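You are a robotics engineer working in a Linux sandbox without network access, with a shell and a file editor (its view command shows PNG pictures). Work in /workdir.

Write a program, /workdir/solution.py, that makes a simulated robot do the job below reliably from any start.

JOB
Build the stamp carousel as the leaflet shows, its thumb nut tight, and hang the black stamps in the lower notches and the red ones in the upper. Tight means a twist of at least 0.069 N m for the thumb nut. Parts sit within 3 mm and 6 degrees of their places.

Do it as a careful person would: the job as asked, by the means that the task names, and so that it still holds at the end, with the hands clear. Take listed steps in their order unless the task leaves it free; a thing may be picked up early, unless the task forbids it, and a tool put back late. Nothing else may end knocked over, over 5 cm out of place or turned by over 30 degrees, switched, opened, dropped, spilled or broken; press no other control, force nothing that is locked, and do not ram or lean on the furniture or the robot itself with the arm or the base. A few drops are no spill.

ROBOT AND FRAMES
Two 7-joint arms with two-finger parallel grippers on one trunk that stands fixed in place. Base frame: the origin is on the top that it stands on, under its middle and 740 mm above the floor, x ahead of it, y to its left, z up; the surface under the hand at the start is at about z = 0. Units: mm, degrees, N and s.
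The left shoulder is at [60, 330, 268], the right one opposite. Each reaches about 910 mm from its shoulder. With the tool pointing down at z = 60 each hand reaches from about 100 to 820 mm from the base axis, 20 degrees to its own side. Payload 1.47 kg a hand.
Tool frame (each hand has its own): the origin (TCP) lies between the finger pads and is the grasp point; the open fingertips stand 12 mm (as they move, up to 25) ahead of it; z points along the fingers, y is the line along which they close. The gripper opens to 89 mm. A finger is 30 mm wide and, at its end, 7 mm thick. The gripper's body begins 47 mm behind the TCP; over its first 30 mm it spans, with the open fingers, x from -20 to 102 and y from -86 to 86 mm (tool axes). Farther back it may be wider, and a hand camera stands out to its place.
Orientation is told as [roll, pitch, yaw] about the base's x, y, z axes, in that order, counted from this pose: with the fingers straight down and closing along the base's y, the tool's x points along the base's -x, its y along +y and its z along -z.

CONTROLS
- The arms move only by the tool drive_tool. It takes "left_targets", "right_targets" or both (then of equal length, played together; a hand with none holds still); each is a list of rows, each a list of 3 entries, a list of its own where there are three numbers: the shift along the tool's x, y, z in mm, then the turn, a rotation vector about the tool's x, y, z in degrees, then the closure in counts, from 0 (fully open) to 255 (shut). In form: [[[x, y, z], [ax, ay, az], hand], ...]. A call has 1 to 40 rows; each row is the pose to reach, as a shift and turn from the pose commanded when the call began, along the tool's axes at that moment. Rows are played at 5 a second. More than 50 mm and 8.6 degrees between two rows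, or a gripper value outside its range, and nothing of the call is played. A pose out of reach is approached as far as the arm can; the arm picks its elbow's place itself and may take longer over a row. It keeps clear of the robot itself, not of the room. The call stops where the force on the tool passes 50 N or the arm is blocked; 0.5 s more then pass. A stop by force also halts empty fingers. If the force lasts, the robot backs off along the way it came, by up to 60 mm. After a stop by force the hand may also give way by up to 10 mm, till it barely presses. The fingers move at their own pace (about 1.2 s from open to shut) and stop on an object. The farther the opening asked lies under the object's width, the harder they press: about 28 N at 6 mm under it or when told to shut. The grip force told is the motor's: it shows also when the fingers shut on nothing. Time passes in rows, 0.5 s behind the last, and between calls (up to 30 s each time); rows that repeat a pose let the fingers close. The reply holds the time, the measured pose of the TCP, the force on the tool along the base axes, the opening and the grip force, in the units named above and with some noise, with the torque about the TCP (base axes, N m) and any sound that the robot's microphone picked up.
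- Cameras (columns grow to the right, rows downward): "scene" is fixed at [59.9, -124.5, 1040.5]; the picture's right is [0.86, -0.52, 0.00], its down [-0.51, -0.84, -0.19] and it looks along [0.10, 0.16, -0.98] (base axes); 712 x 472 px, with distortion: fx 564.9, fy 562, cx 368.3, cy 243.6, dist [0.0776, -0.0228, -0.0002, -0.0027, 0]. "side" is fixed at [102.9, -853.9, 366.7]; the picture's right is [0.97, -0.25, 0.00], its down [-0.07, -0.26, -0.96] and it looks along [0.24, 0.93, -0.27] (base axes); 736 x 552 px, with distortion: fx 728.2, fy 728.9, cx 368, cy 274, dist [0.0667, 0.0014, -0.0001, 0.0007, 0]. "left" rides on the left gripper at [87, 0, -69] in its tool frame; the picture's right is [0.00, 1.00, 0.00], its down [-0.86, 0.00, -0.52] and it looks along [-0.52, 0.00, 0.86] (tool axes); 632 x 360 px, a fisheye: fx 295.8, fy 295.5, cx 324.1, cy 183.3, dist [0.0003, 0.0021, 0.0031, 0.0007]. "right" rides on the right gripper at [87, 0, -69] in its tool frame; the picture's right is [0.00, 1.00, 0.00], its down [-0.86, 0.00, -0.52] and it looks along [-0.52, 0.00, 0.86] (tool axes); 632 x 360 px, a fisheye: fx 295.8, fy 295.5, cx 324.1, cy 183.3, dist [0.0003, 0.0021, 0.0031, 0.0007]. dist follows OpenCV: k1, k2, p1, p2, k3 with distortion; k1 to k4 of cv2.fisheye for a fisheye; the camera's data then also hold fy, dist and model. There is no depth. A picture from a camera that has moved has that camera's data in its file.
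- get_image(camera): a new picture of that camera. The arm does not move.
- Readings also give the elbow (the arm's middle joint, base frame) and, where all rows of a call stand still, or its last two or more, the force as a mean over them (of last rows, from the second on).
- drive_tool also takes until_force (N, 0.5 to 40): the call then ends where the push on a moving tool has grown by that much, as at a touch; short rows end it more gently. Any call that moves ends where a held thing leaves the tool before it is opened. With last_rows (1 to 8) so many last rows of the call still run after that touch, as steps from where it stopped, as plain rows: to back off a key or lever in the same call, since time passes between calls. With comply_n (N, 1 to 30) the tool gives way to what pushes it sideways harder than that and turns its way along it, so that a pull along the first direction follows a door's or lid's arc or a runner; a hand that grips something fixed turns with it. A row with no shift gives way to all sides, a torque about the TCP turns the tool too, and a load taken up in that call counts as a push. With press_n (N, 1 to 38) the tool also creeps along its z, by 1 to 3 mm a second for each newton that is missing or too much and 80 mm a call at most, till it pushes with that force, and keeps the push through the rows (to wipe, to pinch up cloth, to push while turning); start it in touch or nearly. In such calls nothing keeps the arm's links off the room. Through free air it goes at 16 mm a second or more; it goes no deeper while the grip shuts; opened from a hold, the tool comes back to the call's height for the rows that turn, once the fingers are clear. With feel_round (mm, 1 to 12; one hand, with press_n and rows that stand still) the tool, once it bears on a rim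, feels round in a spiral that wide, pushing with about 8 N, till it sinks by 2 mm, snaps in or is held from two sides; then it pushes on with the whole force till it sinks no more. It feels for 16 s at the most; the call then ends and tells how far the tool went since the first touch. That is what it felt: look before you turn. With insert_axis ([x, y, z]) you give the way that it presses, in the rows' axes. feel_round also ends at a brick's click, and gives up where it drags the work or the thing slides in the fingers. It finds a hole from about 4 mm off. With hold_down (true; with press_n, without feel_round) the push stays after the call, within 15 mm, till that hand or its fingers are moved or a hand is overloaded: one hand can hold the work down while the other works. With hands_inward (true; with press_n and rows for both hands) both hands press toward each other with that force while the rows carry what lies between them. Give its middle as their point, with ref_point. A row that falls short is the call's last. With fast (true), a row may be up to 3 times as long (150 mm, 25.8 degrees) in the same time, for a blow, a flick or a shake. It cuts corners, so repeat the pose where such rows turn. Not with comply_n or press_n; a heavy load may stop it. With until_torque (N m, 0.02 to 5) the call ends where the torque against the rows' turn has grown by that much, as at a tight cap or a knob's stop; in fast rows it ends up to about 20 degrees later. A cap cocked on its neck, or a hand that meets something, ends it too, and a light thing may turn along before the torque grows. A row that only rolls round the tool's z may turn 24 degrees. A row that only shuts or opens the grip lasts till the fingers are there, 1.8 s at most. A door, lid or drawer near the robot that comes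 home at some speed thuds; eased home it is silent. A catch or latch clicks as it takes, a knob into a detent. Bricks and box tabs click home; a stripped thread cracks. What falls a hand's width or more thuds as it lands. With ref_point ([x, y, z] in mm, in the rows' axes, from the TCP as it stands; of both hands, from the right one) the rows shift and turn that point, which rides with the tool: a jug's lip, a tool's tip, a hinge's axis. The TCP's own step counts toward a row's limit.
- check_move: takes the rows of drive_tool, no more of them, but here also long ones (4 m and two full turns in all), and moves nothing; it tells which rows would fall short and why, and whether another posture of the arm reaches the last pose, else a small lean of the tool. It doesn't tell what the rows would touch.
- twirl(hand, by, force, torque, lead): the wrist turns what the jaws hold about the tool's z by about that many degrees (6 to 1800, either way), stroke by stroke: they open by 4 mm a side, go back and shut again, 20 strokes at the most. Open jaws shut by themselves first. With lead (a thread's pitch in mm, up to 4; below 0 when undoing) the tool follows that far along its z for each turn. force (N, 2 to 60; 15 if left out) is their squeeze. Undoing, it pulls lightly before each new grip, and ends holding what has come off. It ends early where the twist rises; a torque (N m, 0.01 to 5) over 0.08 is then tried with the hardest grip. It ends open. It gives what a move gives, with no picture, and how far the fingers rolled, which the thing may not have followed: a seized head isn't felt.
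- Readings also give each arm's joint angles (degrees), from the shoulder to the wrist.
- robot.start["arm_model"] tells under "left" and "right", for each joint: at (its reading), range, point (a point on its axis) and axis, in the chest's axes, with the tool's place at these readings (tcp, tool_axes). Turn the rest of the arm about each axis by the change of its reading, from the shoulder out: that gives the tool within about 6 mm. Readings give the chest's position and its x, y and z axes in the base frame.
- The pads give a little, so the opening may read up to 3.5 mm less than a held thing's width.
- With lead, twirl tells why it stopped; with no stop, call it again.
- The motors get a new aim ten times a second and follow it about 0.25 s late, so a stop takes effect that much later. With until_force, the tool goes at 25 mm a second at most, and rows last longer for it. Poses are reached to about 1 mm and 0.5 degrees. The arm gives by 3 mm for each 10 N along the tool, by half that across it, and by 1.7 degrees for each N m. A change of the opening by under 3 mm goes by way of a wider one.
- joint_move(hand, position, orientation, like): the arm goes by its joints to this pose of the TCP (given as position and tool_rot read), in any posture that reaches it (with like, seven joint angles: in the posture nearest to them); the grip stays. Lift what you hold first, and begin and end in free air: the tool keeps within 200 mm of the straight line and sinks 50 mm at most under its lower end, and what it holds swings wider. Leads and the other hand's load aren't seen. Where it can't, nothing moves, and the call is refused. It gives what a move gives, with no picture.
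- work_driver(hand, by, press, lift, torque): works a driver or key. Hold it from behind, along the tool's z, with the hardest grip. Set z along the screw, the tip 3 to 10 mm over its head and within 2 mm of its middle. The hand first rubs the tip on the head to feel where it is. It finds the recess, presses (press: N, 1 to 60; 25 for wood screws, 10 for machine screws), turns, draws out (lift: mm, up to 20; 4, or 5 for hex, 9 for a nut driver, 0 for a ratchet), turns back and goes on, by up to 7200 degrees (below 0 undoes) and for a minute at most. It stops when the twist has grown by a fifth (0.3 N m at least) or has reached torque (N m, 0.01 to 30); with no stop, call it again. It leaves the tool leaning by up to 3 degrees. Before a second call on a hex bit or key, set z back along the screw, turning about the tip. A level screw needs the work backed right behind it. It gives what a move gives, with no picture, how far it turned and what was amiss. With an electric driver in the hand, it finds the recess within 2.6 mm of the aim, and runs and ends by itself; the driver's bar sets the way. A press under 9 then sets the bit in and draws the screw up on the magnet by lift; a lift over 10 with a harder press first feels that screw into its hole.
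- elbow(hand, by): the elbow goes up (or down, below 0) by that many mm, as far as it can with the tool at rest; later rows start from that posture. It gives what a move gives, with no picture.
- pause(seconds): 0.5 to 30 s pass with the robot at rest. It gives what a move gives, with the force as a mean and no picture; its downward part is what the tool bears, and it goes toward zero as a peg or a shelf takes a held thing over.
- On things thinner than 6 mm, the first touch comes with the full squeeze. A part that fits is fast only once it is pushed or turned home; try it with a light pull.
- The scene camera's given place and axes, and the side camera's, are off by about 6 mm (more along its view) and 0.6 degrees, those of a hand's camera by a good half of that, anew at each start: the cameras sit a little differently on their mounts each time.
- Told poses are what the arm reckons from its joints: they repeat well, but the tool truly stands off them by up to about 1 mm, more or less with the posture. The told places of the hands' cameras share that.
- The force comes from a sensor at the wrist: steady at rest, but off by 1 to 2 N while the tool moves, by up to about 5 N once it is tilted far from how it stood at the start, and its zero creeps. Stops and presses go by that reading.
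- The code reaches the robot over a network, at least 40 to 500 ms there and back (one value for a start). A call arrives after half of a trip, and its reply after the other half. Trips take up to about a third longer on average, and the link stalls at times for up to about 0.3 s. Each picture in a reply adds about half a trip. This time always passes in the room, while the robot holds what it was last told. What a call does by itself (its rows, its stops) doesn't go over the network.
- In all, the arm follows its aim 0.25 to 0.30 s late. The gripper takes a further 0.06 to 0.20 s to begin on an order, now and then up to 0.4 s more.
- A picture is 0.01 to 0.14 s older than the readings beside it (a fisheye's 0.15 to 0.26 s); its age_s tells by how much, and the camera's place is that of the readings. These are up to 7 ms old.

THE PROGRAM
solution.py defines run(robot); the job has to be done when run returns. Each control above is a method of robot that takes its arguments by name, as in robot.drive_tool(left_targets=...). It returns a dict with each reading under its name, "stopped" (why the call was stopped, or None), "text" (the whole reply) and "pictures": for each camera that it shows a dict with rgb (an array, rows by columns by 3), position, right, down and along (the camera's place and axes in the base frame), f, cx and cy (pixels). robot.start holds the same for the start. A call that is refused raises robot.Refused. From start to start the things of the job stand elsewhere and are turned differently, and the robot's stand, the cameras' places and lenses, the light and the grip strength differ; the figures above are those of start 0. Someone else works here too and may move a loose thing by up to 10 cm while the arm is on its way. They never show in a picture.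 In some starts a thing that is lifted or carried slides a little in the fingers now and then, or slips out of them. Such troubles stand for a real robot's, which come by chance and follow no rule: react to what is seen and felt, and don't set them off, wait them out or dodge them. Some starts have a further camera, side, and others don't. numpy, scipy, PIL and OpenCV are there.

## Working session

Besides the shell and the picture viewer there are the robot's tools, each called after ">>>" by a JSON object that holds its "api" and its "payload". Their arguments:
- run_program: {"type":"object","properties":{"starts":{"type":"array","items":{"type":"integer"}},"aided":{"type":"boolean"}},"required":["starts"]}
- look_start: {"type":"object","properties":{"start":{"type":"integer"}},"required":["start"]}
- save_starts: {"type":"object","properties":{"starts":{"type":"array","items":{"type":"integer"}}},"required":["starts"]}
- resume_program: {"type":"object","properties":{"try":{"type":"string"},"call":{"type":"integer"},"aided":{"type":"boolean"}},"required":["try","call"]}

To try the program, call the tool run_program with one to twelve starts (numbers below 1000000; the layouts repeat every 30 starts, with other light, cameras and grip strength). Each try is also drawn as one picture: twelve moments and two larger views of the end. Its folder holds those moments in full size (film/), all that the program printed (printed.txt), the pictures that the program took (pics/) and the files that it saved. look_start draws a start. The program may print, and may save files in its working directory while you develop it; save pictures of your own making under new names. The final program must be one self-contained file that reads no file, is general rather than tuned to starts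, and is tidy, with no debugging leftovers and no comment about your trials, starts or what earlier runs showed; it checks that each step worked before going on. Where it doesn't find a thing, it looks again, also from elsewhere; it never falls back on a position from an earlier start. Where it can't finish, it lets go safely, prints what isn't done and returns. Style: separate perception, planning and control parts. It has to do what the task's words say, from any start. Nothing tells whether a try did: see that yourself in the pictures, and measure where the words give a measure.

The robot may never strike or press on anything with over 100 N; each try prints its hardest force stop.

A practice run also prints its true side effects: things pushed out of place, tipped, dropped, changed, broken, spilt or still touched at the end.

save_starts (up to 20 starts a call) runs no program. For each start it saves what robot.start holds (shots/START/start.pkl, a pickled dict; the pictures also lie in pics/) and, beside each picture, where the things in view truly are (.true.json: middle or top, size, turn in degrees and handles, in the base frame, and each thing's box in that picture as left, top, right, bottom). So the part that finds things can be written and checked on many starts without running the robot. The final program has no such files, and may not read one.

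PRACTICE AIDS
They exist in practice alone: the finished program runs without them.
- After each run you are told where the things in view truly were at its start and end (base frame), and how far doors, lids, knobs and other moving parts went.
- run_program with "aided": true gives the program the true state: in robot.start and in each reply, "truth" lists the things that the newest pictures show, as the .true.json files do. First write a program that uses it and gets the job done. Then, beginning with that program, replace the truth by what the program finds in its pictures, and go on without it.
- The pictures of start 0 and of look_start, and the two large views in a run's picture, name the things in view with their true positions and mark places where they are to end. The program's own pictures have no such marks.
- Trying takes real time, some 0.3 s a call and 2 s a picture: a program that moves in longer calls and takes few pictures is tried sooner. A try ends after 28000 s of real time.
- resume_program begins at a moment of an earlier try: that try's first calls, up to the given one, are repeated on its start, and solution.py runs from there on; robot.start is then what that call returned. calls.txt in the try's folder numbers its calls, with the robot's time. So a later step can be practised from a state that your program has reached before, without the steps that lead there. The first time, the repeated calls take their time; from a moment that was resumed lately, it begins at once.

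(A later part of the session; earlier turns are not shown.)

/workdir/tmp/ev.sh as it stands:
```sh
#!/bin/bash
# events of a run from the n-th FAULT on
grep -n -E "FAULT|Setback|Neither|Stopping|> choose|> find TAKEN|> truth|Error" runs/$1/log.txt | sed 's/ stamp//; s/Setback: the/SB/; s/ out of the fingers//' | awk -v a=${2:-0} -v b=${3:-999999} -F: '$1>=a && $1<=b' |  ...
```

>>> {"api": "run_program", "payload": {"starts": [130,131,132,133,134,135,136,137,138,139,140,141], "aided": true}}

```text
start 130: the program ran to its end; ended at 2223 s after 1469 calls; force stops 0; side effects: none; picture: runs/032_start130/film.png
truly, at the start (base frame, mm): carousel foot middle [290.0, -18.0, 107.0], turned -89.0 degrees; spacer sleeve middle [377.0, 89.0, 41.0], turned -89.0 degrees; large notched disc middle [318.0, 228.0, 17.0], turned -89.0 degrees; black rubber stamp middle [218.0, -145.0, 41.0], turned -89.0 degrees; black rubber stamp middle [221.0, -265.0, 41.0], turned -89.0 degrees; black rubber stamp middle [294.0, -203.0, 41.0], turned -89.0 degrees; black rubber stamp middle [297.0, -323.0, 41.0], turned -89.0 degrees; black rubber stamp middle [368.0, -141.0, 41.0], turned -89.0 degrees; black rubber stamp middle [371.0, -261.0, 41.0], turned -89.0 degrees; spacer sleeve middle [187.0, 285.0, 41.0], turned -89.0 degrees; small notched disc middle [216.0, 110.0, 17.0], turned -89.0 degrees; red rubber stamp middle [219.0, -205.0, 41.0], turned -89.0 degrees; red rubber stamp middle [222.0, -325.0, 41.0], turned -89.0 degrees; red rubber stamp middle [293.0, -143.0, 41.0], turned -89.0 degrees; red rubber stamp middle [296.0, -263.0, 41.0], turned -89.0 degrees; thumb nut middle [189.0, 215.0, 26.0], turned -89.0 degrees
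truly, at the end (base frame, mm): carousel foot middle [290.0, -16.0, 107.0], turned -90.0 degrees; spacer sleeve middle [290.0, -16.0, 58.0], turned -90.0 degrees; large notched disc middle [290.0, -17.0, 100.0], turned -90.0 degrees; black rubber stamp middle [350.0, -51.0, 82.0], turned -119.0 degrees; black rubber stamp middle [291.0, -85.0, 82.0], turned 55.0 degrees; black rubber stamp middle [290.0, 51.0, 82.0], turned 2.0 degrees; black rubber stamp middle [232.0, -51.0, 82.0], turned 122.0 degrees; black rubber stamp middle [231.0, 17.0, 82.0], turned -176.0 degrees; black rubber stamp middle [349.0, 18.0, 82.0], turned -59.0 degrees; spacer sleeve middle [290.0, -16.0, 141.0], turned -60.0 degrees; small notched disc middle [290.0, -16.0, 183.0], turned -89.0 degrees; red rubber stamp middle [290.0, 21.0, 165.0], turned 10.0 degrees; red rubber stamp middle [291.0, -54.0, 165.0], turned -177.0 degrees; red rubber stamp middle [328.0, -15.0, 165.0], turned -84.0 degrees; red rubber stamp middle [253.0, -18.0, 165.0], turned 78.0 degrees; thumb nut middle [290.0, -16.0, 209.0], turned 170.0 degrees
sim 2222.9 real 2445 cpu 200 calls 1463; setbacks: 7 ['the right hand did not get where it '] The carousel is built and all ten stamps hang.

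start 131: the program ran to its end; ended at 5262 s after 3205 calls; force stops 0; side effects: none; picture: runs/032_start131/film.png
truly, at the start (base frame, mm): carousel foot middle [300.0, -15.0, 107.0], turned -90.0 degrees; spacer sleeve middle [390.0, 90.0, 41.0], turned -90.0 degrees; large notched disc middle [335.0, 230.0, 17.0], turned -90.0 degrees; black rubber stamp middle [225.0, -140.0, 41.0], turned -90.0 degrees; black rubber stamp middle [225.0, -260.0, 41.0], turned -90.0 degrees; black rubber stamp middle [300.0, -200.0, 41.0], turned -90.0 degrees; black rubber stamp middle [300.0, -320.0, 41.0], turned -90.0 degrees; black rubber stamp middle [375.0, -140.0, 41.0], turned -90.0 degrees; black rubber stamp middle [375.0, -260.0, 41.0], turned -90.0 degrees; spacer sleeve middle [205.0, 290.0, 41.0], turned -90.0 degrees; small notched disc middle [230.0, 115.0, 17.0], turned -90.0 degrees; red rubber stamp middle [225.0, -200.0, 41.0], turned -90.0 degrees; red rubber stamp middle [225.0, -320.0, 41.0], turned -90.0 degrees; red rubber stamp middle [300.0, -140.0, 41.0], turned -90.0 degrees; red rubber stamp middle [300.0, -260.0, 41.0], turned -90.0 degrees; thumb nut middle [205.0, 220.0, 26.0], turned -90.0 degrees
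truly, at the end (base frame, mm): carousel foot middle [300.0, -16.0, 107.0], turned -89.0 degrees; spacer sleeve middle [299.0, -15.0, 58.0], turned -87.0 degrees; large notched disc middle [299.0, -16.0, 100.0], turned -89.0 degrees; black rubber stamp middle [358.0, -49.0, 82.0], turned -119.0 degrees; black rubber stamp middle [240.0, 18.0, 82.0], turned 163.0 degrees; black rubber stamp middle [298.0, 52.0, 82.0], turned 33.0 degrees; black rubber stamp middle [301.0, -83.0, 82.0], turned -32.0 degrees; black rubber stamp middle [357.0, 19.0, 82.0], turned -59.0 degrees; black rubber stamp middle [240.0, -50.0, 82.0], turned 128.0 degrees; spacer sleeve middle [300.0, -16.0, 141.0], turned -75.0 degrees; small notched disc middle [299.0, -16.0, 183.0], turned -89.0 degrees; red rubber stamp middle [276.0, 198.0, 20.0], turned -28.0 degrees; red rubber stamp middle [297.0, 21.0, 165.0], turned 19.0 degrees; red rubber stamp middle [266.0, -221.0, 41.0], turned -119.0 degrees; red rubber stamp middle [336.0, -15.0, 165.0], turned -97.0 degrees; thumb nut middle [300.0, -16.0, 209.0], turned 172.0 degrees
sim 5262.0 real 4988 cpu 609 calls 3199; setbacks: 11 ['the red stamp does not go into its n', 'the carousel is not to be seen.'] Not done: 2 black stamp(s) not hung; 4 red stamp(s) not hung.

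start 132: the program ran to its end; ended at 2263 s after 1533 calls; force stops 0; side effects: none; picture: runs/032_start132/film.png
truly, at the start (base frame, mm): carousel foot middle [300.0, -15.0, 107.0], turned -90.0 degrees; spacer sleeve middle [390.0, 90.0, 41.0], turned -90.0 degrees; large notched disc middle [335.0, 230.0, 17.0], turned -90.0 degrees; black rubber stamp middle [225.0, -140.0, 41.0], turned -90.0 degrees; black rubber stamp middle [225.0, -260.0, 41.0], turned -90.0 degrees; black rubber stamp middle [300.0, -200.0, 41.0], turned -90.0 degrees; black rubber stamp middle [300.0, -320.0, 41.0], turned -90.0 degrees; black rubber stamp middle [375.0, -140.0, 41.0], turned -90.0 degrees; black rubber stamp middle [375.0, -260.0, 41.0], turned -90.0 degrees; spacer sleeve middle [205.0, 290.0, 41.0], turned -90.0 degrees; small notched disc middle [230.0, 115.0, 17.0], turned -90.0 degrees; red rubber stamp middle [225.0, -200.0, 41.0], turned -90.0 degrees; red rubber stamp middle [225.0, -320.0, 41.0], turned -90.0 degrees; red rubber stamp middle [300.0, -140.0, 41.0], turned -90.0 degrees; red rubber stamp middle [300.0, -260.0, 41.0], turned -90.0 degrees; thumb nut middle [205.0, 220.0, 26.0], turned -90.0 degrees
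truly, at the end (base frame, mm): carousel foot middle [300.0, -15.0, 107.0], turned -90.0 degrees; spacer sleeve middle [301.0, -15.0, 58.0], turned -90.0 degrees; large notched disc middle [300.0, -15.0, 100.0], turned -91.0 degrees; black rubber stamp middle [241.0, -48.0, 82.0], turned -169.0 degrees; black rubber stamp middle [301.0, 54.0, 82.0], turned 0.0 degrees; black rubber stamp middle [299.0, -83.0, 82.0], turned 40.0 degrees; black rubber stamp middle [242.0, 19.0, 82.0], turned 59.0 degrees; black rubber stamp middle [359.0, -49.0, 82.0], turned -121.0 degrees; black rubber stamp middle [360.0, 18.0, 82.0], turned -61.0 degrees; spacer sleeve middle [300.0, -15.0, 141.0], turned -90.0 degrees; small notched disc middle [301.0, -15.0, 183.0], turned -90.0 degrees; red rubber stamp middle [339.0, -15.0, 165.0], turned -91.0 degrees; red rubber stamp middle [262.0, -14.0, 165.0], turned 89.0 degrees; red rubber stamp middle [301.0, -53.0, 165.0], turned 177.0 degrees; red rubber stamp middle [302.0, 22.0, 165.0], turned 0.0 degrees; thumb nut middle [300.0, -15.0, 209.0], turned -125.0 degrees
sim 2263.1 real 2554 cpu 182 calls 1529; setbacks: 8 ['the thumb nut is not where it was.', 'something is in the way of the black', 'the black stamp is not where it was.', 'the right hand did not get where it '] The carousel is built and all ten stamps hang.

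start 133: the program ran to its end; ended at 3801 s after 2394 calls; force stops 0; side effects: none; picture: runs/032_start133/film.png
truly, at the start (base frame, mm): carousel foot middle [280.0, -21.0, 107.0], turned -88.0 degrees; spacer sleeve middle [367.0, 86.0, 41.0], turned -88.0 degrees; large notched disc middle [308.0, 225.0, 17.0], turned -88.0 degrees; black rubber stamp middle [209.0, -149.0, 41.0], turned -88.0 degrees; black rubber stamp middle [213.0, -269.0, 41.0], turned -88.0 degrees; black rubber stamp middle [286.0, -206.0, 41.0], turned -88.0 degrees; black rubber stamp middle [289.0, -326.0, 41.0], turned -88.0 degrees; black rubber stamp middle [359.0, -144.0, 41.0], turned -88.0 degrees; black rubber stamp middle [362.0, -264.0, 41.0], turned -88.0 degrees; spacer sleeve middle [176.0, 281.0, 41.0], turned -88.0 degrees; small notched disc middle [206.0, 106.0, 17.0], turned -88.0 degrees; red rubber stamp middle [211.0, -209.0, 41.0], turned -88.0 degrees; red rubber stamp middle [214.0, -328.0, 41.0], turned -88.0 degrees; red rubber stamp middle [284.0, -146.0, 41.0], turned -88.0 degrees; red rubber stamp middle [287.0, -266.0, 41.0], turned -88.0 degrees; thumb nut middle [178.0, 211.0, 26.0], turned -88.0 degrees
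truly, at the end (base frame, mm): carousel foot middle [261.0, 1.0, 107.0], turned -117.0 degrees; spacer sleeve middle [261.0, 2.0, 58.0], turned -117.0 degrees; large notched disc middle [262.0, 1.0, 100.0], turned -117.0 degrees; black rubber stamp middle [188.0, -2.0, 82.0], turned 129.0 degrees; black rubber stamp middle [228.0, -67.0, 82.0], turned -26.0 degrees; black rubber stamp middle [299.0, -56.0, 82.0], turned -147.0 degrees; black rubber stamp middle [225.0, 59.0, 82.0], turned 36.0 degrees; black rubber stamp middle [330.0, 5.0, 82.0], turned -104.0 degrees; black rubber stamp middle [293.0, 62.0, 82.0], turned -27.0 degrees; spacer sleeve middle [262.0, 1.0, 141.0], turned -72.0 degrees; small notched disc middle [262.0, 1.0, 183.0], turned -117.0 degrees; red rubber stamp middle [127.0, -111.0, 33.0], turned -64.0 degrees; red rubber stamp middle [215.0, -328.0, 41.0], turned -88.0 degrees; red rubber stamp middle [299.0, -17.0, 165.0], turned -126.0 degrees; red rubber stamp middle [288.0, -266.0, 41.0], turned -88.0 degrees; thumb nut middle [261.0, 1.0, 209.0], turned 142.0 degrees
sim 3801.0 real 4123 cpu 637 calls 2388; setbacks: 25 ['the right hand did not get where it ', 'the right hand did not get where it ', 'the right hand did not get where it ', 'the right hand did not get where it ', 'the right hand did not get where it '] Not done: 6 black stamp(s) not hung; 4 red stamp(s) not hung.

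start 134: the program ran to its end; ended at 2580 s after 1728 calls; force stops 0; side effects: none; picture: runs/032_start134/film.png
truly, at the start (base frame, mm): carousel foot middle [301.0, -21.0, 107.0], turned -91.0 degrees; spacer sleeve middle [394.0, 81.0, 41.0], turned -91.0 degrees; large notched disc middle [343.0, 223.0, 17.0], turned -91.0 degrees; black rubber stamp middle [223.0, -144.0, 41.0], turned -91.0 degrees; black rubber stamp middle [220.0, -264.0, 41.0], turned -91.0 degrees; black rubber stamp middle [297.0, -206.0, 41.0], turned -91.0 degrees; black rubber stamp middle [293.0, -326.0, 41.0], turned -91.0 degrees; black rubber stamp middle [373.0, -148.0, 41.0], turned -91.0 degrees; black rubber stamp middle [370.0, -268.0, 41.0], turned -91.0 degrees; spacer sleeve middle [214.0, 286.0, 41.0], turned -91.0 degrees; small notched disc middle [235.0, 111.0, 17.0], turned -91.0 degrees; red rubber stamp middle [222.0, -204.0, 41.0], turned -91.0 degrees; red rubber stamp middle [218.0, -324.0, 41.0], turned -91.0 degrees; red rubber stamp middle [298.0, -146.0, 41.0], turned -91.0 degrees; red rubber stamp middle [295.0, -266.0, 41.0], turned -91.0 degrees; thumb nut middle [212.0, 216.0, 26.0], turned -91.0 degrees
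truly, at the end (base frame, mm): carousel foot middle [302.0, -21.0, 107.0], turned -92.0 degrees; spacer sleeve middle [302.0, -21.0, 58.0], turned -84.0 degrees; large notched disc middle [303.0, -21.0, 100.0], turned -93.0 degrees; black rubber stamp middle [360.0, -58.0, 82.0], turned 33.0 degrees; black rubber stamp middle [245.0, 15.0, 82.0], turned 56.0 degrees; black rubber stamp middle [305.0, 46.0, 82.0], turned -6.0 degrees; black rubber stamp middle [243.0, -52.0, 82.0], turned 116.0 degrees; black rubber stamp middle [363.0, 11.0, 82.0], turned -62.0 degrees; black rubber stamp middle [300.0, -89.0, 82.0], turned -165.0 degrees; spacer sleeve middle [302.0, -21.0, 141.0], turned -79.0 degrees; small notched disc middle [303.0, -21.0, 183.0], turned -93.0 degrees; red rubber stamp middle [341.0, -23.0, 165.0], turned -94.0 degrees; red rubber stamp middle [304.0, 16.0, 165.0], turned -5.0 degrees; red rubber stamp middle [384.0, -25.0, 41.0], turned -91.0 degrees; red rubber stamp middle [266.0, -19.0, 165.0], turned -172.0 degrees; thumb nut middle [302.0, -21.0, 209.0], turned -173.0 degrees
sim 2579.8 real 2839 cpu 265 calls 1722; setbacks: 11 ['the black stamp is not where it was.'] Not done: 1 red stamp(s) not hung.

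start 135: the program ran to its end; ended at 3921 s after 1928 calls; force stops 0; side effects: none; picture: runs/032_start135/film.png
truly, at the start (base frame, mm): carousel foot middle [290.0, -13.0, 107.0], turned -92.0 degrees; spacer sleeve middle [383.0, 89.0, 41.0], turned -92.0 degrees; large notched disc middle [332.0, 231.0, 17.0], turned -92.0 degrees; black rubber stamp middle [212.0, -136.0, 41.0], turned -92.0 degrees; black rubber stamp middle [208.0, -256.0, 41.0], turned -92.0 degrees; black rubber stamp middle [285.0, -198.0, 41.0], turned -92.0 degrees; black rubber stamp middle [281.0, -318.0, 41.0], turned -92.0 degrees; black rubber stamp middle [361.0, -140.0, 41.0], turned -92.0 degrees; black rubber stamp middle [358.0, -260.0, 41.0], turned -92.0 degrees; spacer sleeve middle [203.0, 294.0, 41.0], turned -92.0 degrees; small notched disc middle [224.0, 119.0, 17.0], turned -92.0 degrees; red rubber stamp middle [210.0, -196.0, 41.0], turned -92.0 degrees; red rubber stamp middle [207.0, -316.0, 41.0], turned -92.0 degrees; red rubber stamp middle [286.0, -138.0, 41.0], turned -92.0 degrees; red rubber stamp middle [283.0, -258.0, 41.0], turned -92.0 degrees; thumb nut middle [201.0, 224.0, 26.0], turned -92.0 degrees
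truly, at the end (base frame, mm): carousel foot middle [244.0, 57.0, 107.0], turned -176.0 degrees; spacer sleeve middle [244.0, 57.0, 58.0], turned -172.0 degrees; large notched disc middle [244.0, 57.0, 100.0], turned -177.0 degrees; black rubber stamp middle [281.0, -1.0, 82.0], turned -151.0 degrees; black rubber stamp middle [176.0, 55.0, 82.0], turned 148.0 degrees; black rubber stamp middle [276.0, 118.0, 82.0], turned 28.0 degrees; black rubber stamp middle [212.0, -4.0, 82.0], turned 138.0 degrees; black rubber stamp middle [313.0, 60.0, 82.0], turned -91.0 degrees; black rubber stamp middle [207.0, 116.0, 82.0], turned 30.0 degrees; spacer sleeve middle [244.0, 57.0, 141.0], turned -162.0 degrees; small notched disc middle [244.0, 57.0, 183.0], turned -178.0 degrees; red rubber stamp middle [246.0, 17.0, 165.0], turned 174.0 degrees; red rubber stamp middle [288.0, 57.0, 165.0], turned -104.0 degrees; red rubber stamp middle [215.0, -92.0, 21.0], turned 46.0 degrees; red rubber stamp middle [403.0, -88.0, 18.0], turned -91.0 degrees; thumb nut middle [244.0, 57.0, 209.0], turned 127.0 degrees
sim 3920.5 real 4034 cpu 559 calls 1923; setbacks: 25 ['something is in the way of the black', 'the carousel is not to be seen.', 'the carousel is not to be seen.', 'the carousel is not to be seen.', 'the carousel is not to be seen.'] Not done: 6 black stamp(s) not hung; 4 red stamp(s) not hung.

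start 136: the program ran to its end; ended at 4963 s after 3170 calls; force stops 0; side effects: none; picture: runs/032_start136/film.png
truly, at the start (base frame, mm): carousel foot middle [300.0, -15.0, 107.0], turned -90.0 degrees; spacer sleeve middle [390.0, 90.0, 41.0], turned -90.0 degrees; large notched disc middle [335.0, 230.0, 17.0], turned -90.0 degrees; black rubber stamp middle [225.0, -140.0, 41.0], turned -90.0 degrees; black rubber stamp middle [225.0, -260.0, 41.0], turned -90.0 degrees; black rubber stamp middle [300.0, -200.0, 41.0], turned -90.0 degrees; black rubber stamp middle [300.0, -320.0, 41.0], turned -90.0 degrees; black rubber stamp middle [375.0, -140.0, 41.0], turned -90.0 degrees; black rubber stamp middle [375.0, -260.0, 41.0], turned -90.0 degrees; spacer sleeve middle [205.0, 290.0, 41.0], turned -90.0 degrees; small notched disc middle [230.0, 115.0, 17.0], turned -90.0 degrees; red rubber stamp middle [225.0, -200.0, 41.0], turned -90.0 degrees; red rubber stamp middle [225.0, -320.0, 41.0], turned -90.0 degrees; red rubber stamp middle [300.0, -140.0, 41.0], turned -90.0 degrees; red rubber stamp middle [300.0, -260.0, 41.0], turned -90.0 degrees; thumb nut middle [205.0, 220.0, 26.0], turned -90.0 degrees
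truly, at the end (base frame, mm): carousel foot middle [301.0, -14.0, 107.0], turned -90.0 degrees; spacer sleeve middle [301.0, -14.0, 58.0], turned -90.0 degrees; large notched disc middle [301.0, -15.0, 100.0], turned -91.0 degrees; black rubber stamp middle [361.0, 18.0, 82.0], turned -62.0 degrees; black rubber stamp middle [57.0, -35.0, 15.0], turned 157.0 degrees; black rubber stamp middle [303.0, 53.0, 82.0], turned -45.0 degrees; black rubber stamp middle [241.0, -48.0, 82.0], turned 119.0 degrees; black rubber stamp middle [398.0, -197.0, 23.0], turned -130.0 degrees; black rubber stamp middle [244.0, 21.0, 82.0], turned 58.0 degrees; spacer sleeve middle [301.0, -15.0, 141.0], turned -91.0 degrees; small notched disc middle [301.0, -15.0, 183.0], turned -91.0 degrees; red rubber stamp middle [225.0, -200.0, 41.0], turned -90.0 degrees; red rubber stamp middle [226.0, -320.0, 41.0], turned -90.0 degrees; red rubber stamp middle [300.0, -140.0, 41.0], turned -90.0 degrees; red rubber stamp middle [301.0, -260.0, 41.0], turned -90.0 degrees; thumb nut middle [301.0, -14.0, 209.0], turned -57.0 degrees
sim 4963.3 real 4615 cpu 483 calls 3164; setbacks: 7 ['the black stamp is not where it was.'] Not done: 6 black stamp(s) not hung; 4 red stamp(s) not hung.

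start 137: the program ran to its end; ended at 2290 s after 1414 calls; force stops 0; side effects: none; picture: runs/032_start137/film.png
truly, at the start (base frame, mm): carousel foot middle [297.0, -15.0, 107.0], turned -92.0 degrees; spacer sleeve middle [391.0, 87.0, 41.0], turned -92.0 degrees; large notched disc middle [342.0, 229.0, 17.0], turned -92.0 degrees; black rubber stamp middle [217.0, -137.0, 41.0], turned -92.0 degrees; black rubber stamp middle [212.0, -256.0, 41.0], turned -92.0 degrees; black rubber stamp middle [290.0, -200.0, 41.0], turned -92.0 degrees; black rubber stamp middle [285.0, -319.0, 41.0], turned -92.0 degrees; black rubber stamp middle [367.0, -143.0, 41.0], turned -92.0 degrees; black rubber stamp middle [362.0, -263.0, 41.0], turned -92.0 degrees; spacer sleeve middle [215.0, 294.0, 41.0], turned -92.0 degrees; small notched disc middle [233.0, 118.0, 17.0], turned -92.0 degrees; red rubber stamp middle [215.0, -196.0, 41.0], turned -92.0 degrees; red rubber stamp middle [210.0, -316.0, 41.0], turned -92.0 degrees; red rubber stamp middle [292.0, -140.0, 41.0], turned -92.0 degrees; red rubber stamp middle [287.0, -259.0, 41.0], turned -92.0 degrees; thumb nut middle [212.0, 224.0, 26.0], turned -92.0 degrees
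truly, at the end (base frame, mm): carousel foot middle [298.0, -14.0, 107.0], turned -93.0 degrees; spacer sleeve middle [299.0, -14.0, 58.0], turned -88.0 degrees; large notched disc middle [298.0, -14.0, 100.0], turned -93.0 degrees; black rubber stamp middle [360.0, 18.0, 82.0], turned -65.0 degrees; black rubber stamp middle [237.0, -45.0, 82.0], turned 179.0 degrees; black rubber stamp middle [356.0, -51.0, 82.0], turned 23.0 degrees; black rubber stamp middle [240.0, 23.0, 82.0], turned 56.0 degrees; black rubber stamp middle [296.0, -81.0, 82.0], turned 154.0 degrees; black rubber stamp middle [301.0, 54.0, 82.0], turned -5.0 degrees; spacer sleeve middle [298.0, -14.0, 141.0], turned -64.0 degrees; small notched disc middle [298.0, -13.0, 183.0], turned -94.0 degrees; red rubber stamp middle [296.0, -51.0, 165.0], turned 0.0 degrees; red rubber stamp middle [261.0, -10.0, 165.0], turned 83.0 degrees; red rubber stamp middle [302.0, 23.0, 165.0], turned -16.0 degrees; red rubber stamp middle [336.0, -16.0, 165.0], turned -104.0 degrees; thumb nut middle [298.0, -14.0, 209.0], turned 171.0 degrees
sim 2289.5 real 2457 cpu 177 calls 1408; setbacks: 8 ['the black stamp is not where it was.', 'the right hand did not get where it '] The carousel is built and all ten stamps hang.

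start 138: the program ran to its end; ended at 3268 s after 1918 calls; force stops 0; side effects: none; picture: runs/032_start138/film.png
truly, at the start (base frame, mm): carousel foot middle [285.0, -19.0, 107.0], turned -89.0 degrees; spacer sleeve middle [372.0, 88.0, 41.0], turned -89.0 degrees; large notched disc middle [313.0, 226.0, 17.0], turned -89.0 degrees; black rubber stamp middle [213.0, -146.0, 41.0], turned -89.0 degrees; black rubber stamp middle [216.0, -266.0, 41.0], turned -89.0 degrees; black rubber stamp middle [290.0, -204.0, 41.0], turned -89.0 degrees; black rubber stamp middle [293.0, -324.0, 41.0], turned -89.0 degrees; black rubber stamp middle [363.0, -142.0, 41.0], turned -89.0 degrees; black rubber stamp middle [366.0, -262.0, 41.0], turned -89.0 degrees; spacer sleeve middle [182.0, 283.0, 41.0], turned -89.0 degrees; small notched disc middle [211.0, 109.0, 17.0], turned -89.0 degrees; red rubber stamp middle [215.0, -206.0, 41.0], turned -89.0 degrees; red rubber stamp middle [218.0, -326.0, 41.0], turned -89.0 degrees; red rubber stamp middle [288.0, -144.0, 41.0], turned -89.0 degrees; red rubber stamp middle [291.0, -264.0, 41.0], turned -89.0 degrees; thumb nut middle [184.0, 213.0, 26.0], turned -89.0 degrees
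truly, at the end (base frame, mm): carousel foot middle [287.0, 126.0, 107.0], turned -55.0 degrees; spacer sleeve middle [287.0, 127.0, 58.0], turned -55.0 degrees; large notched disc middle [287.0, 126.0, 100.0], turned -58.0 degrees; black rubber stamp middle [366.0, 202.0, 23.0], turned -144.0 degrees; black rubber stamp middle [402.0, -140.0, 23.0], turned -59.0 degrees; black rubber stamp middle [456.0, 28.0, 23.0], turned 27.0 degrees; black rubber stamp middle [52.0, 139.0, 15.0], turned 3.0 degrees; black rubber stamp middle [255.0, 65.0, 82.0], turned -91.0 degrees; black rubber stamp middle [494.0, 170.0, 19.0], turned -100.0 degrees; spacer sleeve middle [287.0, 127.0, 141.0], turned -12.0 degrees; small notched disc middle [287.0, 126.0, 183.0], turned -59.0 degrees; red rubber stamp middle [114.0, -120.0, 13.0], turned -58.0 degrees; red rubber stamp middle [240.0, -311.0, 41.0], turned -94.0 degrees; red rubber stamp middle [420.0, 15.0, 20.0], turned -67.0 degrees; red rubber stamp middle [320.0, -257.0, 41.0], turned -94.0 degrees; thumb nut middle [287.0, 126.0, 209.0], turned -155.0 degrees
sim 3268.2 real 3460 cpu 485 calls 1912; setbacks: 25 ['the right hand did not get where it ', 'the red stamp does not show in its n', 'the right hand did not get where it ', 'the right hand did not get where it ', 'the carousel is not to be seen.'] Not done: 6 black stamp(s) not hung; 4 red stamp(s) not hung.

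start 139: the program ran to its end; ended at 4762 s after 3226 calls; force stops 0; side effects: none; picture: runs/032_start139/film.png
truly, at the start (base frame, mm): carousel foot middle [300.0, -15.0, 107.0], turned -90.0 degrees; spacer sleeve middle [390.0, 90.0, 41.0], turned -90.0 degrees; large notched disc middle [335.0, 230.0, 17.0], turned -90.0 degrees; black rubber stamp middle [225.0, -140.0, 41.0], turned -90.0 degrees; black rubber stamp middle [225.0, -260.0, 41.0], turned -90.0 degrees; black rubber stamp middle [300.0, -200.0, 41.0], turned -90.0 degrees; black rubber stamp middle [300.0, -320.0, 41.0], turned -90.0 degrees; black rubber stamp middle [375.0, -140.0, 41.0], turned -90.0 degrees; black rubber stamp middle [375.0, -260.0, 41.0], turned -90.0 degrees; spacer sleeve middle [205.0, 290.0, 41.0], turned -90.0 degrees; small notched disc middle [230.0, 115.0, 17.0], turned -90.0 degrees; red rubber stamp middle [225.0, -200.0, 41.0], turned -90.0 degrees; red rubber stamp middle [225.0, -320.0, 41.0], turned -90.0 degrees; red rubber stamp middle [300.0, -140.0, 41.0], turned -90.0 degrees; red rubber stamp middle [300.0, -260.0, 41.0], turned -90.0 degrees; thumb nut middle [205.0, 220.0, 26.0], turned -90.0 degrees
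truly, at the end (base frame, mm): carousel foot middle [300.0, -14.0, 107.0], turned -90.0 degrees; spacer sleeve middle [300.0, -14.0, 58.0], turned -88.0 degrees; large notched disc middle [300.0, -14.0, 100.0], turned -91.0 degrees; black rubber stamp middle [359.0, -49.0, 82.0], turned -121.0 degrees; black rubber stamp middle [300.0, 55.0, 82.0], turned 0.0 degrees; black rubber stamp middle [359.0, 18.0, 82.0], turned -60.0 degrees; black rubber stamp middle [216.0, 173.0, 23.0], turned -131.0 degrees; black rubber stamp middle [337.0, 213.0, 23.0], turned -149.0 degrees; black rubber stamp middle [240.0, 21.0, 82.0], turned 58.0 degrees; spacer sleeve middle [300.0, -13.0, 141.0], turned -75.0 degrees; small notched disc middle [299.0, -14.0, 183.0], turned -91.0 degrees; red rubber stamp middle [225.0, -199.0, 41.0], turned -90.0 degrees; red rubber stamp middle [225.0, -319.0, 41.0], turned -90.0 degrees; red rubber stamp middle [300.0, -139.0, 41.0], turned -90.0 degrees; red rubber stamp middle [300.0, -259.0, 41.0], turned -90.0 degrees; thumb nut middle [300.0, -14.0, 209.0], turned -157.0 degrees
sim 4762.1 real 4715 cpu 647 calls 3223; setbacks: 13 ['the thumb nut is not where it was.', 'the carousel is not to be seen.', 'the carousel is not to be seen.', 'the carousel is not to be seen.', 'the carousel is not to be seen.'] Not done: 5 black stamp(s) not hung; 4 red stamp(s) not hung.

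start 140: the program ran to its end; ended at 2473 s after 1630 calls; force stops 0; side effects: none; picture: runs/032_start140/film.png
truly, at the start (base frame, mm): carousel foot middle [295.0, -21.0, 107.0], turned -88.0 degrees; spacer sleeve middle [381.0, 87.0, 41.0], turned -88.0 degrees; large notched disc middle [321.0, 225.0, 17.0], turned -88.0 degrees; black rubber stamp middle [225.0, -149.0, 41.0], turned -88.0 degrees; black rubber stamp middle [229.0, -269.0, 41.0], turned -88.0 degrees; black rubber stamp middle [302.0, -206.0, 41.0], turned -88.0 degrees; black rubber stamp middle [307.0, -326.0, 41.0], turned -88.0 degrees; black rubber stamp middle [375.0, -143.0, 41.0], turned -88.0 degrees; black rubber stamp middle [379.0, -263.0, 41.0], turned -88.0 degrees; spacer sleeve middle [189.0, 280.0, 41.0], turned -88.0 degrees; small notched disc middle [220.0, 106.0, 17.0], turned -88.0 degrees; red rubber stamp middle [227.0, -209.0, 41.0], turned -88.0 degrees; red rubber stamp middle [232.0, -329.0, 41.0], turned -88.0 degrees; red rubber stamp middle [300.0, -146.0, 41.0], turned -88.0 degrees; red rubber stamp middle [304.0, -266.0, 41.0], turned -88.0 degrees; thumb nut middle [191.0, 210.0, 26.0], turned -88.0 degrees
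truly, at the end (base frame, mm): carousel foot middle [295.0, -21.0, 107.0], turned -90.0 degrees; spacer sleeve middle [295.0, -21.0, 58.0], turned -91.0 degrees; large notched disc middle [295.0, -21.0, 100.0], turned -90.0 degrees; black rubber stamp middle [354.0, -54.0, 82.0], turned -116.0 degrees; black rubber stamp middle [295.0, 47.0, 82.0], turned 2.0 degrees; black rubber stamp middle [294.0, -89.0, 82.0], turned -14.0 degrees; black rubber stamp middle [236.0, -54.0, 82.0], turned 122.0 degrees; black rubber stamp middle [353.0, 13.0, 82.0], turned -44.0 degrees; black rubber stamp middle [236.0, 14.0, 82.0], turned 62.0 degrees; spacer sleeve middle [295.0, -21.0, 141.0], turned -59.0 degrees; small notched disc middle [295.0, -21.0, 183.0], turned -90.0 degrees; red rubber stamp middle [294.0, -59.0, 165.0], turned 4.0 degrees; red rubber stamp middle [258.0, -22.0, 165.0], turned -85.0 degrees; red rubber stamp middle [333.0, -23.0, 165.0], turned -88.0 degrees; red rubber stamp middle [295.0, 15.0, 165.0], turned 3.0 degrees; thumb nut middle [295.0, -21.0, 209.0], turned 170.0 degrees
sim 2473.0 real 2662 cpu 215 calls 1625; setbacks: 7 [] The carousel is built and all ten stamps hang.

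start 141: the program ran to its end; ended at 3071 s after 1750 calls; force stops 0; side effects: none; picture: runs/032_start141/film.png
truly, at the start (base frame, mm): carousel foot middle [320.0, -17.0, 107.0], turned -90.0 degrees; spacer sleeve middle [409.0, 88.0, 41.0], turned -90.0 degrees; large notched disc middle [353.0, 228.0, 17.0], turned -90.0 degrees; black rubber stamp middle [246.0, -143.0, 41.0], turned -90.0 degrees; black rubber stamp middle [247.0, -263.0, 41.0], turned -90.0 degrees; black rubber stamp middle [321.0, -202.0, 41.0], turned -90.0 degrees; black rubber stamp middle [322.0, -322.0, 41.0], turned -90.0 degrees; black rubber stamp middle [396.0, -142.0, 41.0], turned -90.0 degrees; black rubber stamp middle [397.0, -262.0, 41.0], turned -90.0 degrees; spacer sleeve middle [223.0, 287.0, 41.0], turned -90.0 degrees; small notched disc middle [249.0, 112.0, 17.0], turned -90.0 degrees; red rubber stamp middle [246.0, -203.0, 41.0], turned -90.0 degrees; red rubber stamp middle [247.0, -323.0, 41.0], turned -90.0 degrees; red rubber stamp middle [321.0, -142.0, 41.0], turned -90.0 degrees; red rubber stamp middle [322.0, -262.0, 41.0], turned -90.0 degrees; thumb nut middle [223.0, 217.0, 26.0], turned -90.0 degrees
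truly, at the end (base frame, mm): carousel foot middle [264.0, 57.0, 116.0], turned -134.0 degrees; spacer sleeve middle [259.0, 50.0, 68.0], turned -158.0 degrees; large notched disc middle [264.0, 55.0, 109.0], turned -145.0 degrees; black rubber stamp middle [470.0, -74.0, 23.0], turned -141.0 degrees; black rubber stamp middle [363.0, 186.0, 23.0], turned -2.0 degrees; black rubber stamp middle [492.0, -42.0, 22.0], turned 43.0 degrees; black rubber stamp middle [270.0, -14.0, 100.0], turned -170.0 degrees; black rubber stamp middle [207.0, 15.0, 102.0], turned 111.0 degrees; black rubber stamp middle [197.0, 84.0, 93.0], turned 65.0 degrees; spacer sleeve middle [268.0, 62.0, 150.0], turned -140.0 degrees; small notched disc middle [272.0, 68.0, 191.0], turned -144.0 degrees; red rubber stamp middle [230.0, -21.0, 18.0], turned 10.0 degrees; red rubber stamp middle [274.0, -321.0, 41.0], turned -93.0 degrees; red rubber stamp middle [492.0, -110.0, 19.0], turned 154.0 degrees; red rubber stamp middle [353.0, -265.0, 41.0], turned -93.0 degrees; thumb nut middle [274.0, 71.0, 217.0], turned 107.0 degrees
sim 3070.4 real 3560 cpu 637 calls 1745; setbacks: 25 ['the black stamp is not where it was.', 'the red stamp does not show in its n', 'the carousel is not to be seen.', 'the carousel is not to be seen.', 'the carousel is not to be seen.'] Not done: 6 black stamp(s) not hung; 4 red stamp(s) not hung.
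```

```bash
cd /workdir
for s in 133 135 138 141; do echo "== $s"; tmp/ev.sh 032_start$s | grep -v "> truth\|choose" | awk '{k=$0; sub(/^[0-9]+:/,"",k); if(k!=p) print; p=k}' | cut -c1-110 | head -42; done
```

```text
== 133
1:FAULT modes
72:SB sleeve slipped.
84:  > find TAKEN 0.85 367,86,40 sleev e=-0.1,-0.2,-0.5
401:FAULT drop black hang>travel 4
403:SB black slipped.
425:  > find TAKEN 0.80 373,-104,41 black e=0.2,-0.1,-0.4
497:FAULT drop black hang>travel 5
499:SB black slipped.
520:  > find TAKEN 0.72 122,-136,15 black e=-1.8,0.2,-4.2 l105/105
633:FAULT drop black hang>travel 22
635:SB black slipped.
792:  > find TAKEN 0.60 86,4,13 black e=-0.3,-0.3,-1.7 l98/97
862:SB right hand did not get where it was sent.
928:SB black slipped.
1081:  > find TAKEN 0.60 56,31,13 black e=1.7,-0.3,-2.2 l97/97
1111:SB right hand did not get where it was sent.
1208:  > find TAKEN 0.78 244,168,20 black e=0.2,0.4,-3.2 l95/97
1261:  > find TAKEN 0.75 264,179,20 black e=0.7,-0.2,-3.0 l95/97
1299:SB right hand did not get where it was sent.
1455:  > find TAKEN 0.79 344,271,22 black e=0.7,-0.1,-0.7 l95/97
1523:  > find TAKEN 0.78 245,167,41 black e=0.6,-0.1,-0.4
1563:FAULT drop black hang>slide_home 3
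1565:SB black slipped.
1588:  > find TAKEN 0.79 154,-71,17 black e=-1.2,0.1,-2.2 l107/106
1628:SB black slipped.
1649:  > find TAKEN 0.72 150,-74,16 black e=-0.2,0.5,-2.7 l108/106
1682:Setback: something is in the way of the black.
1759:  > find TAKEN 0.80 245,169,20 black e=-0.4,-0.1,-2.9 l95/97
1820:  > find TAKEN 0.80 245,168,41 black e=0.8,-0.3,-0.4
1904:  > find TAKEN 0.93 374,-189,41 red s e=-0.5,-0.5,-0.4
1957:SB black slipped.
1968:  > find TAKEN 0.80 311,232,41 black e=0.0,0.1,-0.4
2044:FAULT drop red hang>travel 17
2046:SB red slipped.
2067:  > find TAKEN 0.89 395,-16,41 red s e=-0.1,-0.6,-0.4
2138:FAULT drop red hang>travel 11
2140:SB red slipped.
2161:  > find TAKEN 0.83 127,-111,33 red s e=0.3,-0.1,-0.4
2296:  > find TAKEN 0.54 309,5,109 black e=-21.4,0.0,27.2 l94/0
2307:SB carousel is not to be seen.
2536:Stopping: too much went wrong.
== 135
1:FAULT modes
192:SB small disc slipped.
206:  > find TAKEN 0.96 223,121,16 small e=0.2,-0.2,-1.2 y0.2
302:SB thumb nut slipped.
316:  > find TAKEN 0.74 243,113,25 thumb e=-0.3,0.3,-0.8
542:FAULT drop black hang>travel 14
544:SB black slipped.
565:  > find TAKEN 0.79 170,-117,41 black e=0.2,0.2,-0.4
637:SB black slipped.
658:  > find TAKEN 0.73 191,-85,41 black e=0.4,0.1,-0.4
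693:SB black slipped.
713:  > find TAKEN 0.82 246,-97,20 black e=0.6,0.3,-2.6 l93/97
788:FAULT drop black hang>travel 8
790:SB black slipped.
801:  > find TAKEN 0.84 347,-258,41 black e=0.3,-0.1,-0.4
885:  > find TAKEN 0.90 366,-181,41 red s e=0.6,-0.2,-0.4
914:Setback: something is in the way of the black.
974:SB black slipped.
994:  > find TAKEN 0.76 264,-103,19 black e=-0.2,0.5,-3.5 l93/97
1037:SB black slipped.
1058:  > find TAKEN 0.62 260,-96,21 black e=0.2,0.2,-1.7 l96/97
1114:  > find TAKEN 0.73 384,-325,22 black e=0.1,0.2,-1.4 l95/97
1167:  > find TAKEN 0.76 382,-321,41 black e=-0.0,0.1,-0.4
1202:FAULT drop black hang>travel 3
1204:SB black slipped.
1215:  > find TAKEN 0.77 371,-296,41 black e=0.4,-0.4,-0.4
1287:SB red slipped.
1308:  > find TAKEN 0.79 420,-135,15 red s e=0.1,-0.3,-2.1 l100/101
1383:FAULT drop red hang>travel 21
1385:SB red slipped.
1396:  > find TAKEN 0.76 403,-88,17 red s e=0.4,0.2,-0.9 l78/81
1484:  > find TAKEN 0.75 324,-199,19 red s e=0.4,0.6,-1.9 l93/91
1536:  > find TAKEN 0.90 325,-220,41 red s e=0.2,-0.2,-0.4
1576:FAULT drop red hang>slide_home 2
1578:SB red slipped.
1601:  > find TAKEN 0.86 215,-92,19 red s e=-0.1,-0.5,-1.9 l91/91
1746:SB carousel is not to be seen.
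2088:Stopping: too much went wrong.
== 138
1:FAULT modes
363:FAULT drop black hang>slide_home 1
365:SB black slipped.
387:  > find TAKEN 0.77 402,70,19 black e=0.6,0.3,0.4 l92/87
463:FAULT drop black hang>travel 29
465:SB black slipped.
485:  > find TAKEN 0.76 383,38,41 black e=0.2,1.2,-0.4
556:FAULT drop black hang>travel 14
558:SB black slipped.
570:  > find TAKEN 0.72 441,-142,36 black e=0.2,1.0,-0.2 l14/14
642:FAULT drop black hang>travel 10
644:SB black slipped.
655:  > find TAKEN 0.67 131,-244,16 black e=0.2,1.2,-2.4 l105/104
687:SB right hand did not get where it was sent.
748:  > find TAKEN 0.81 312,185,23 black e=-0.8,1.3,-0.4 l98/97
801:  > find TAKEN 0.77 386,-195,41 black e=0.4,0.3,-0.4
887:  > find TAKEN 0.79 282,185,41 black e=-0.2,1.0,-0.4
975:  > find TAKEN 0.92 376,-185,41 red s e=0.7,0.4,-0.4
1032:  > find TAKEN 0.78 255,180,22 black e=-0.0,1.0,-1.3 l98/97
1087:  > find TAKEN 0.73 251,185,21 black e=-0.8,0.6,-1.8 l95/97
1156:  > find TAKEN 0.81 261,176,41 black e=-0.3,0.5,-0.4
1191:FAULT drop black hang>travel 12
1193:SB black slipped.
1213:  > find TAKEN 0.82 397,118,41 black e=0.2,0.5,-0.4
1289:FAULT drop red hang>slide_home 3
1338:SB red does not show in its notch.
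1362:  > find TAKEN 0.64 458,28,21 black e=0.6,0.1,-2.2 l100/97
1373:SB right hand did not get where it was sent.
1420:  > find TAKEN 0.82 421,15,17 red s e=-0.2,-0.1,-3.3 l86/91
1457:  > find TAKEN 0.90 241,-310,41 red s e=0.9,0.8,-0.4
1458:  > find TAKEN 0.90 320,-256,41 red s e=0.5,0.8,-0.4
1459:  > find TAKEN 0.74 403,-139,21 black e=0.8,1.5,-1.9 l97/97
1494:  > find TAKEN 0.68 365,203,22 black e=-0.5,1.0,-1.5 l98/97
1556:  > find TAKEN 0.66 114,-120,12 red s e=-0.4,0.4,-1.5 l90/91
1599:SB carousel is not to be seen.
2066:Stopping: too much went wrong.
== 141
1:FAULT mode stack
74:FAULT drop sleeve stack>lower_onto_post 3
76:SB sleeve slipped.
184:FAULT drop sleeve stack>lower_onto_post 1
186:SB sleeve slipped.
305:FAULT drop thumb nut stack>travel 14
307:SB thumb nut slipped.
318:  > find TAKEN 0.87 202,159,18 thumb e=-1.2,0.2,-3.7 l72/71
398:  > find TAKEN 0.83 288,179,25 thumb e=-1.9,0.1,-0.8
592:FAULT drop black hang>slide_home 1
594:SB black slipped.
615:  > find TAKEN 0.72 302,130,21 black e=-1.5,1.7,-2.5 l98/97
644:SB black is not where it was.
656:  > find TAKEN 0.78 386,-211,41 black e=-0.2,0.4,-0.4
848:  > find TAKEN 0.91 405,-184,41 red s e=-0.7,-0.0,-0.4
899:  > find TAKEN 0.74 289,178,41 black e=-1.1,0.8,-0.4
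940:FAULT drop black hang>slide_home 2
942:SB black slipped.
963:  > find TAKEN 0.71 312,-104,41 black e=0.1,0.9,-0.4
1020:  > find TAKEN 0.79 298,177,41 black e=-1.6,-0.1,-0.4
1145:SB red does not show in its notch.
1199:  > find TAKEN 0.88 274,-321,41 red s e=-0.3,0.5,-0.4
1200:  > find TAKEN 0.88 352,-265,41 red s e=-0.6,0.1,-0.4
1220:  > find TAKEN 0.74 471,-74,19 black e=1.2,0.1,-4.3 l98/97
1224:  > find TAKEN 0.72 493,-41,18 black e=0.8,0.8,-4.0 l101/100
1237:  > find TAKEN 0.69 362,187,21 black e=-1.1,0.6,-1.5 l95/97
1264:  > find TAKEN 0.70 491,-107,17 red s e=-0.6,2.9,-1.6 l91/88
1341:SB carousel is not to be seen.
1869:Stopping: too much went wrong.
```

```bash
cd /workdir && show(){ sed -n "$2,$3p" runs/032_start$1/log.txt | sed 's/; the commanded pose is now the measured one//; s/ Tz [-0-9.]*//' | cut -c1-${4:-200}; }; show 141 1085 1150 210
```

```text
1044 IMAGE 161 hang>fetch>pick
   score confirm red s 0.83
   score confirm red s 0.91
  # confirm red s e=-0.6,0.4,-0.4
1045 1694.1 r drive until_force=5 407.2,-184.0,82.4,-180.0,15.4 F 0.0,0.4,0.4 g 44.9 q 21,6,-1,134,7,54,15 
1046 1696.6 r drive 407.3,-183.9,82.3,-180.0,15.4 F -0.4,0.2,0.2 g 24.0 q 21,6,-1,134,7,54,15 
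1047 1697.8 r drive 407.0,-183.9,122.3,-179.9,15.3 F -0.3,0.4,0.1 g 24.0 q 21,2,-1,132,6,61,17 
1049 1703.3 r drive 403.2,-18.8,218.7,-183.9,15.3 F -0.1,0.1,0.0 g 24.0 q 30,8,7,107,9,76,39 
1051 IMAGE 162 hang>sight_load
   score sight_load red s 0.83
  # sight_load red s e=-0.6,0.2,0.2
1052 1705.5 r drive 403.3,-18.7,217.7,-184.0,15.5 F -0.6,0.0,0.2 g 24.0 q 30,8,7,108,10,76,38 
1053 1708.0 r drive until_force=2.5 357.8,-15.7,217.6,-184.0,15.3 F -0.2,0.1,0.4 g 24.0 q 32,2,9,115,11,74,41 
1054 1709.5 r drive until_force=2.5 358.0,-16.2,206.2,-184.0,15.4 F 0.0,-0.6,1.5 g 24.0 q 32,3,9,116,11,72,41 STOP
1055 1710.5 r drive until_force=2.5 358.1,-15.6,206.5,-184.0,15.4 F -0.4,-0.2,1.0 g 24.0 q 32,3,9,116,11,72,41 STOP
1056 1712.2 r drive 358.2,-15.7,206.4,-184.0,15.4 F 0.1,0.3,0.8 g 40.0 q 32,3,9,116,11,72,41 
1057 1713.5 r drive 372.3,-16.7,259.6,-184.0,15.4 F -0.4,0.2,0.7 g 40.0 q 31,2,9,108,10,81,41 
1059 IMAGE 163 hang>slide_home
   score stamp_in red s 0.71
  # slide_home red s e=-0.9,0.7,-0.4 | red s e=-0.8,0.1,-0.4
1061 1716.2 r drive 372.2,-17.2,329.9,-184.0,15.4 F -0.1,0.2,0.3 g 40.0 q 31,2,9,97,10,92,43 
1062 1718.2 r joint 246.0,-203.1,330.1,-180.2,9.8 F 0.1,-0.1,0.5 g 40.0 q 26,-42,2,134,6,97,28 
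1064 1720.0 r drive 246.1,-202.8,330.2,-180.2,9.8 F -0.1,0.2,0.3 g 44.9 q 26,-42,2,134,6,97,28 
1065 1720.9 r drive 247.2,-202.5,330.1,-179.7,10.4 F -0.2,0.1,0.2 g 44.9 q 27,-42,2,134,6,97,28 
  > choose red stamp 246,-203,41 lean 0 az 0 az -180 tilt 15 h 56 open 45  way 0,0,40
1066 1722.3 r drive 245.4,-201.6,183.0,-180.1,10.0 F -0.3,0.5,0.7 g 44.9 q 27,-42,2,158,7,72,26 
1068 IMAGE 164 hang>fetch>pick
   score confirm red s 0.93
   score confirm red s 0.93
  # confirm red s e=-0.8,0.9,-0.4
1069 1724.8 r drive 248.6,-203.0,121.5,-180.0,15.2 F -0.2,0.2,0.4 g 44.9 q 27,-29,1,161,8,62,23 
1071 IMAGE 165 hang>fetch>pick
   score confirm red s 0.94
   score confirm red s 0.93
  # confirm red s e=-0.8,0.6,-0.4
1072 1728.6 r drive until_force=5 248.0,-201.9,82.2,-179.9,15.1 F 0.2,0.7,0.5 g 44.9 q 27,-23,1,164,9,52,22 
1074 IMAGE 166 hang>fetch>pick
   score confirm red s 0.84
   score confirm red s 0.90
  # confirm red s e=-0.9,0.6,-0.4
1075 1730.9 r drive until_force=5 247.9,-202.0,82.3,-180.0,15.1 F 0.1,0.1,0.4 g 44.9 q 27,-23,1,164,10,52,21 
1076 1733.3 r drive 247.9,-202.0,82.3,-180.0,15.1 F 0.0,0.0,0.5 g 24.0 q 27,-23,1,164,10,52,21 
1077 1734.6 r drive 247.7,-202.3,122.5,-180.0,15.1 F 0.0,0.5,0.1 g 24.0 q 27,-30,1,161,9,62,22 
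1079 1740.1 r drive 181.3,48.6,120.5,-131.0,15.1 F -0.6,0.0,0.4 g 24.0 q 49,6,21,127,3,61,19 
1080 1745.4 r drive 325.1,70.1,220.8,-93.8,14.9 F -1.2,0.9,0.1 g 24.0 q 41,14,21,100,-11,81,-21 
1082 IMAGE 167 hang>sight_load
   score sight_load red s 0.45
  # sight_load red s e=-1.1,-3.5,-0.7 l0/9
1083 1747.8 r drive 325.2,69.5,221.5,-93.9,15.2 F 0.5,-0.1,-5.1 g 24.0 q 41,14,20,100,-11,81,-21 
1084 1749.1 r drive until_force=2.5 324.6,64.1,223.3,-93.8,15.4 F -0.5,0.6,-3.4 g 24.0 q 41,13,21,101,-11,81,-21 STOP
1085 1750.2 r drive until_force=2.5 324.5,62.5,223.5,-93.8,15.4 F -0.6,0.5,-2.6 g 24.0 q 41,13,21,101,-11,81,-22 STOP
1086 1751.3 r drive until_force=2.5 324.4,62.0,223.5,-93.9,15.4 F -0.7,0.6,-1.7 g 24.0 q 41,13,21,101,-11,81,-22 STOP
1087 1752.2 r drive 324.2,64.2,223.1,-93.8,15.5 F -1.2,-0.3,-1.1 g 24.0 q 41,13,21,101,-11,81,-22 
1088 1754.5 r drive until_force=2.5 321.2,24.3,220.6,-93.8,14.9 F -0.7,0.0,-1.9 g 24.0 q 38,6,20,110,-9,78,-25 
1089 1755.5 r drive until_force=2.5 320.9,25.0,221.5,-93.9,14.9 F -1.1,-0.1,-2.8 g 24.0 q 38,6,20,110,-9,78,-25 STOP
1090 1756.5 r drive until_force=2.5 320.6,25.1,222.6,-93.9,14.9 F -0.5,0.3,-2.2 g 24.0 q 38,6,20,110,-9,78,-25 STOP
1091 1759.1 r drive 320.3,25.2,223.2,-93.8,14.9 F -2.4,0.9,0.6 g 40.0 q 38,6,20,110,-9,78,-25 
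1092 1760.4 r drive 322.7,38.6,274.3,-93.8,14.9 F 0.0,0.0,0.8 g 39.6 q 39,6,21,100,-9,87,-25 
1094 IMAGE 168 hang>slide_home
   score stamp_in red s 0.00
Setback: the red stamp does not show in its notch.
1096 1764.3 r drive 322.6,38.9,274.5,-93.7,14.8 F 0.1,0.0,0.3 g 51.6 q 39,6,21,100,-9,87,-25 
1098 1765.8 r drive 322.1,39.4,329.4,-93.7,14.8 F 0.3,-0.4,0.0 g 51.6 q 39,7,21,91,-9,96,-26 
1099 1767.7 r drive 322.0,39.4,330.3,-93.7,14.8 F 0.4,-0.2,0.3 g 88.8 q 39,7,21,91,-9,96,-26 
1100 1769.1 r joint 322.3,39.0,329.9,-109.9,-9.9 F -0.1,0.1,0.0 g 88.8 q 51,-13,2,116,4,67,-18 
1102 1771.2 r drive 322.9,38.3,289.7,-110.3,-10.1 F -0.4,0.1,0.0 g 88.8 q 51,-13,2,123,4,60,-18 
```

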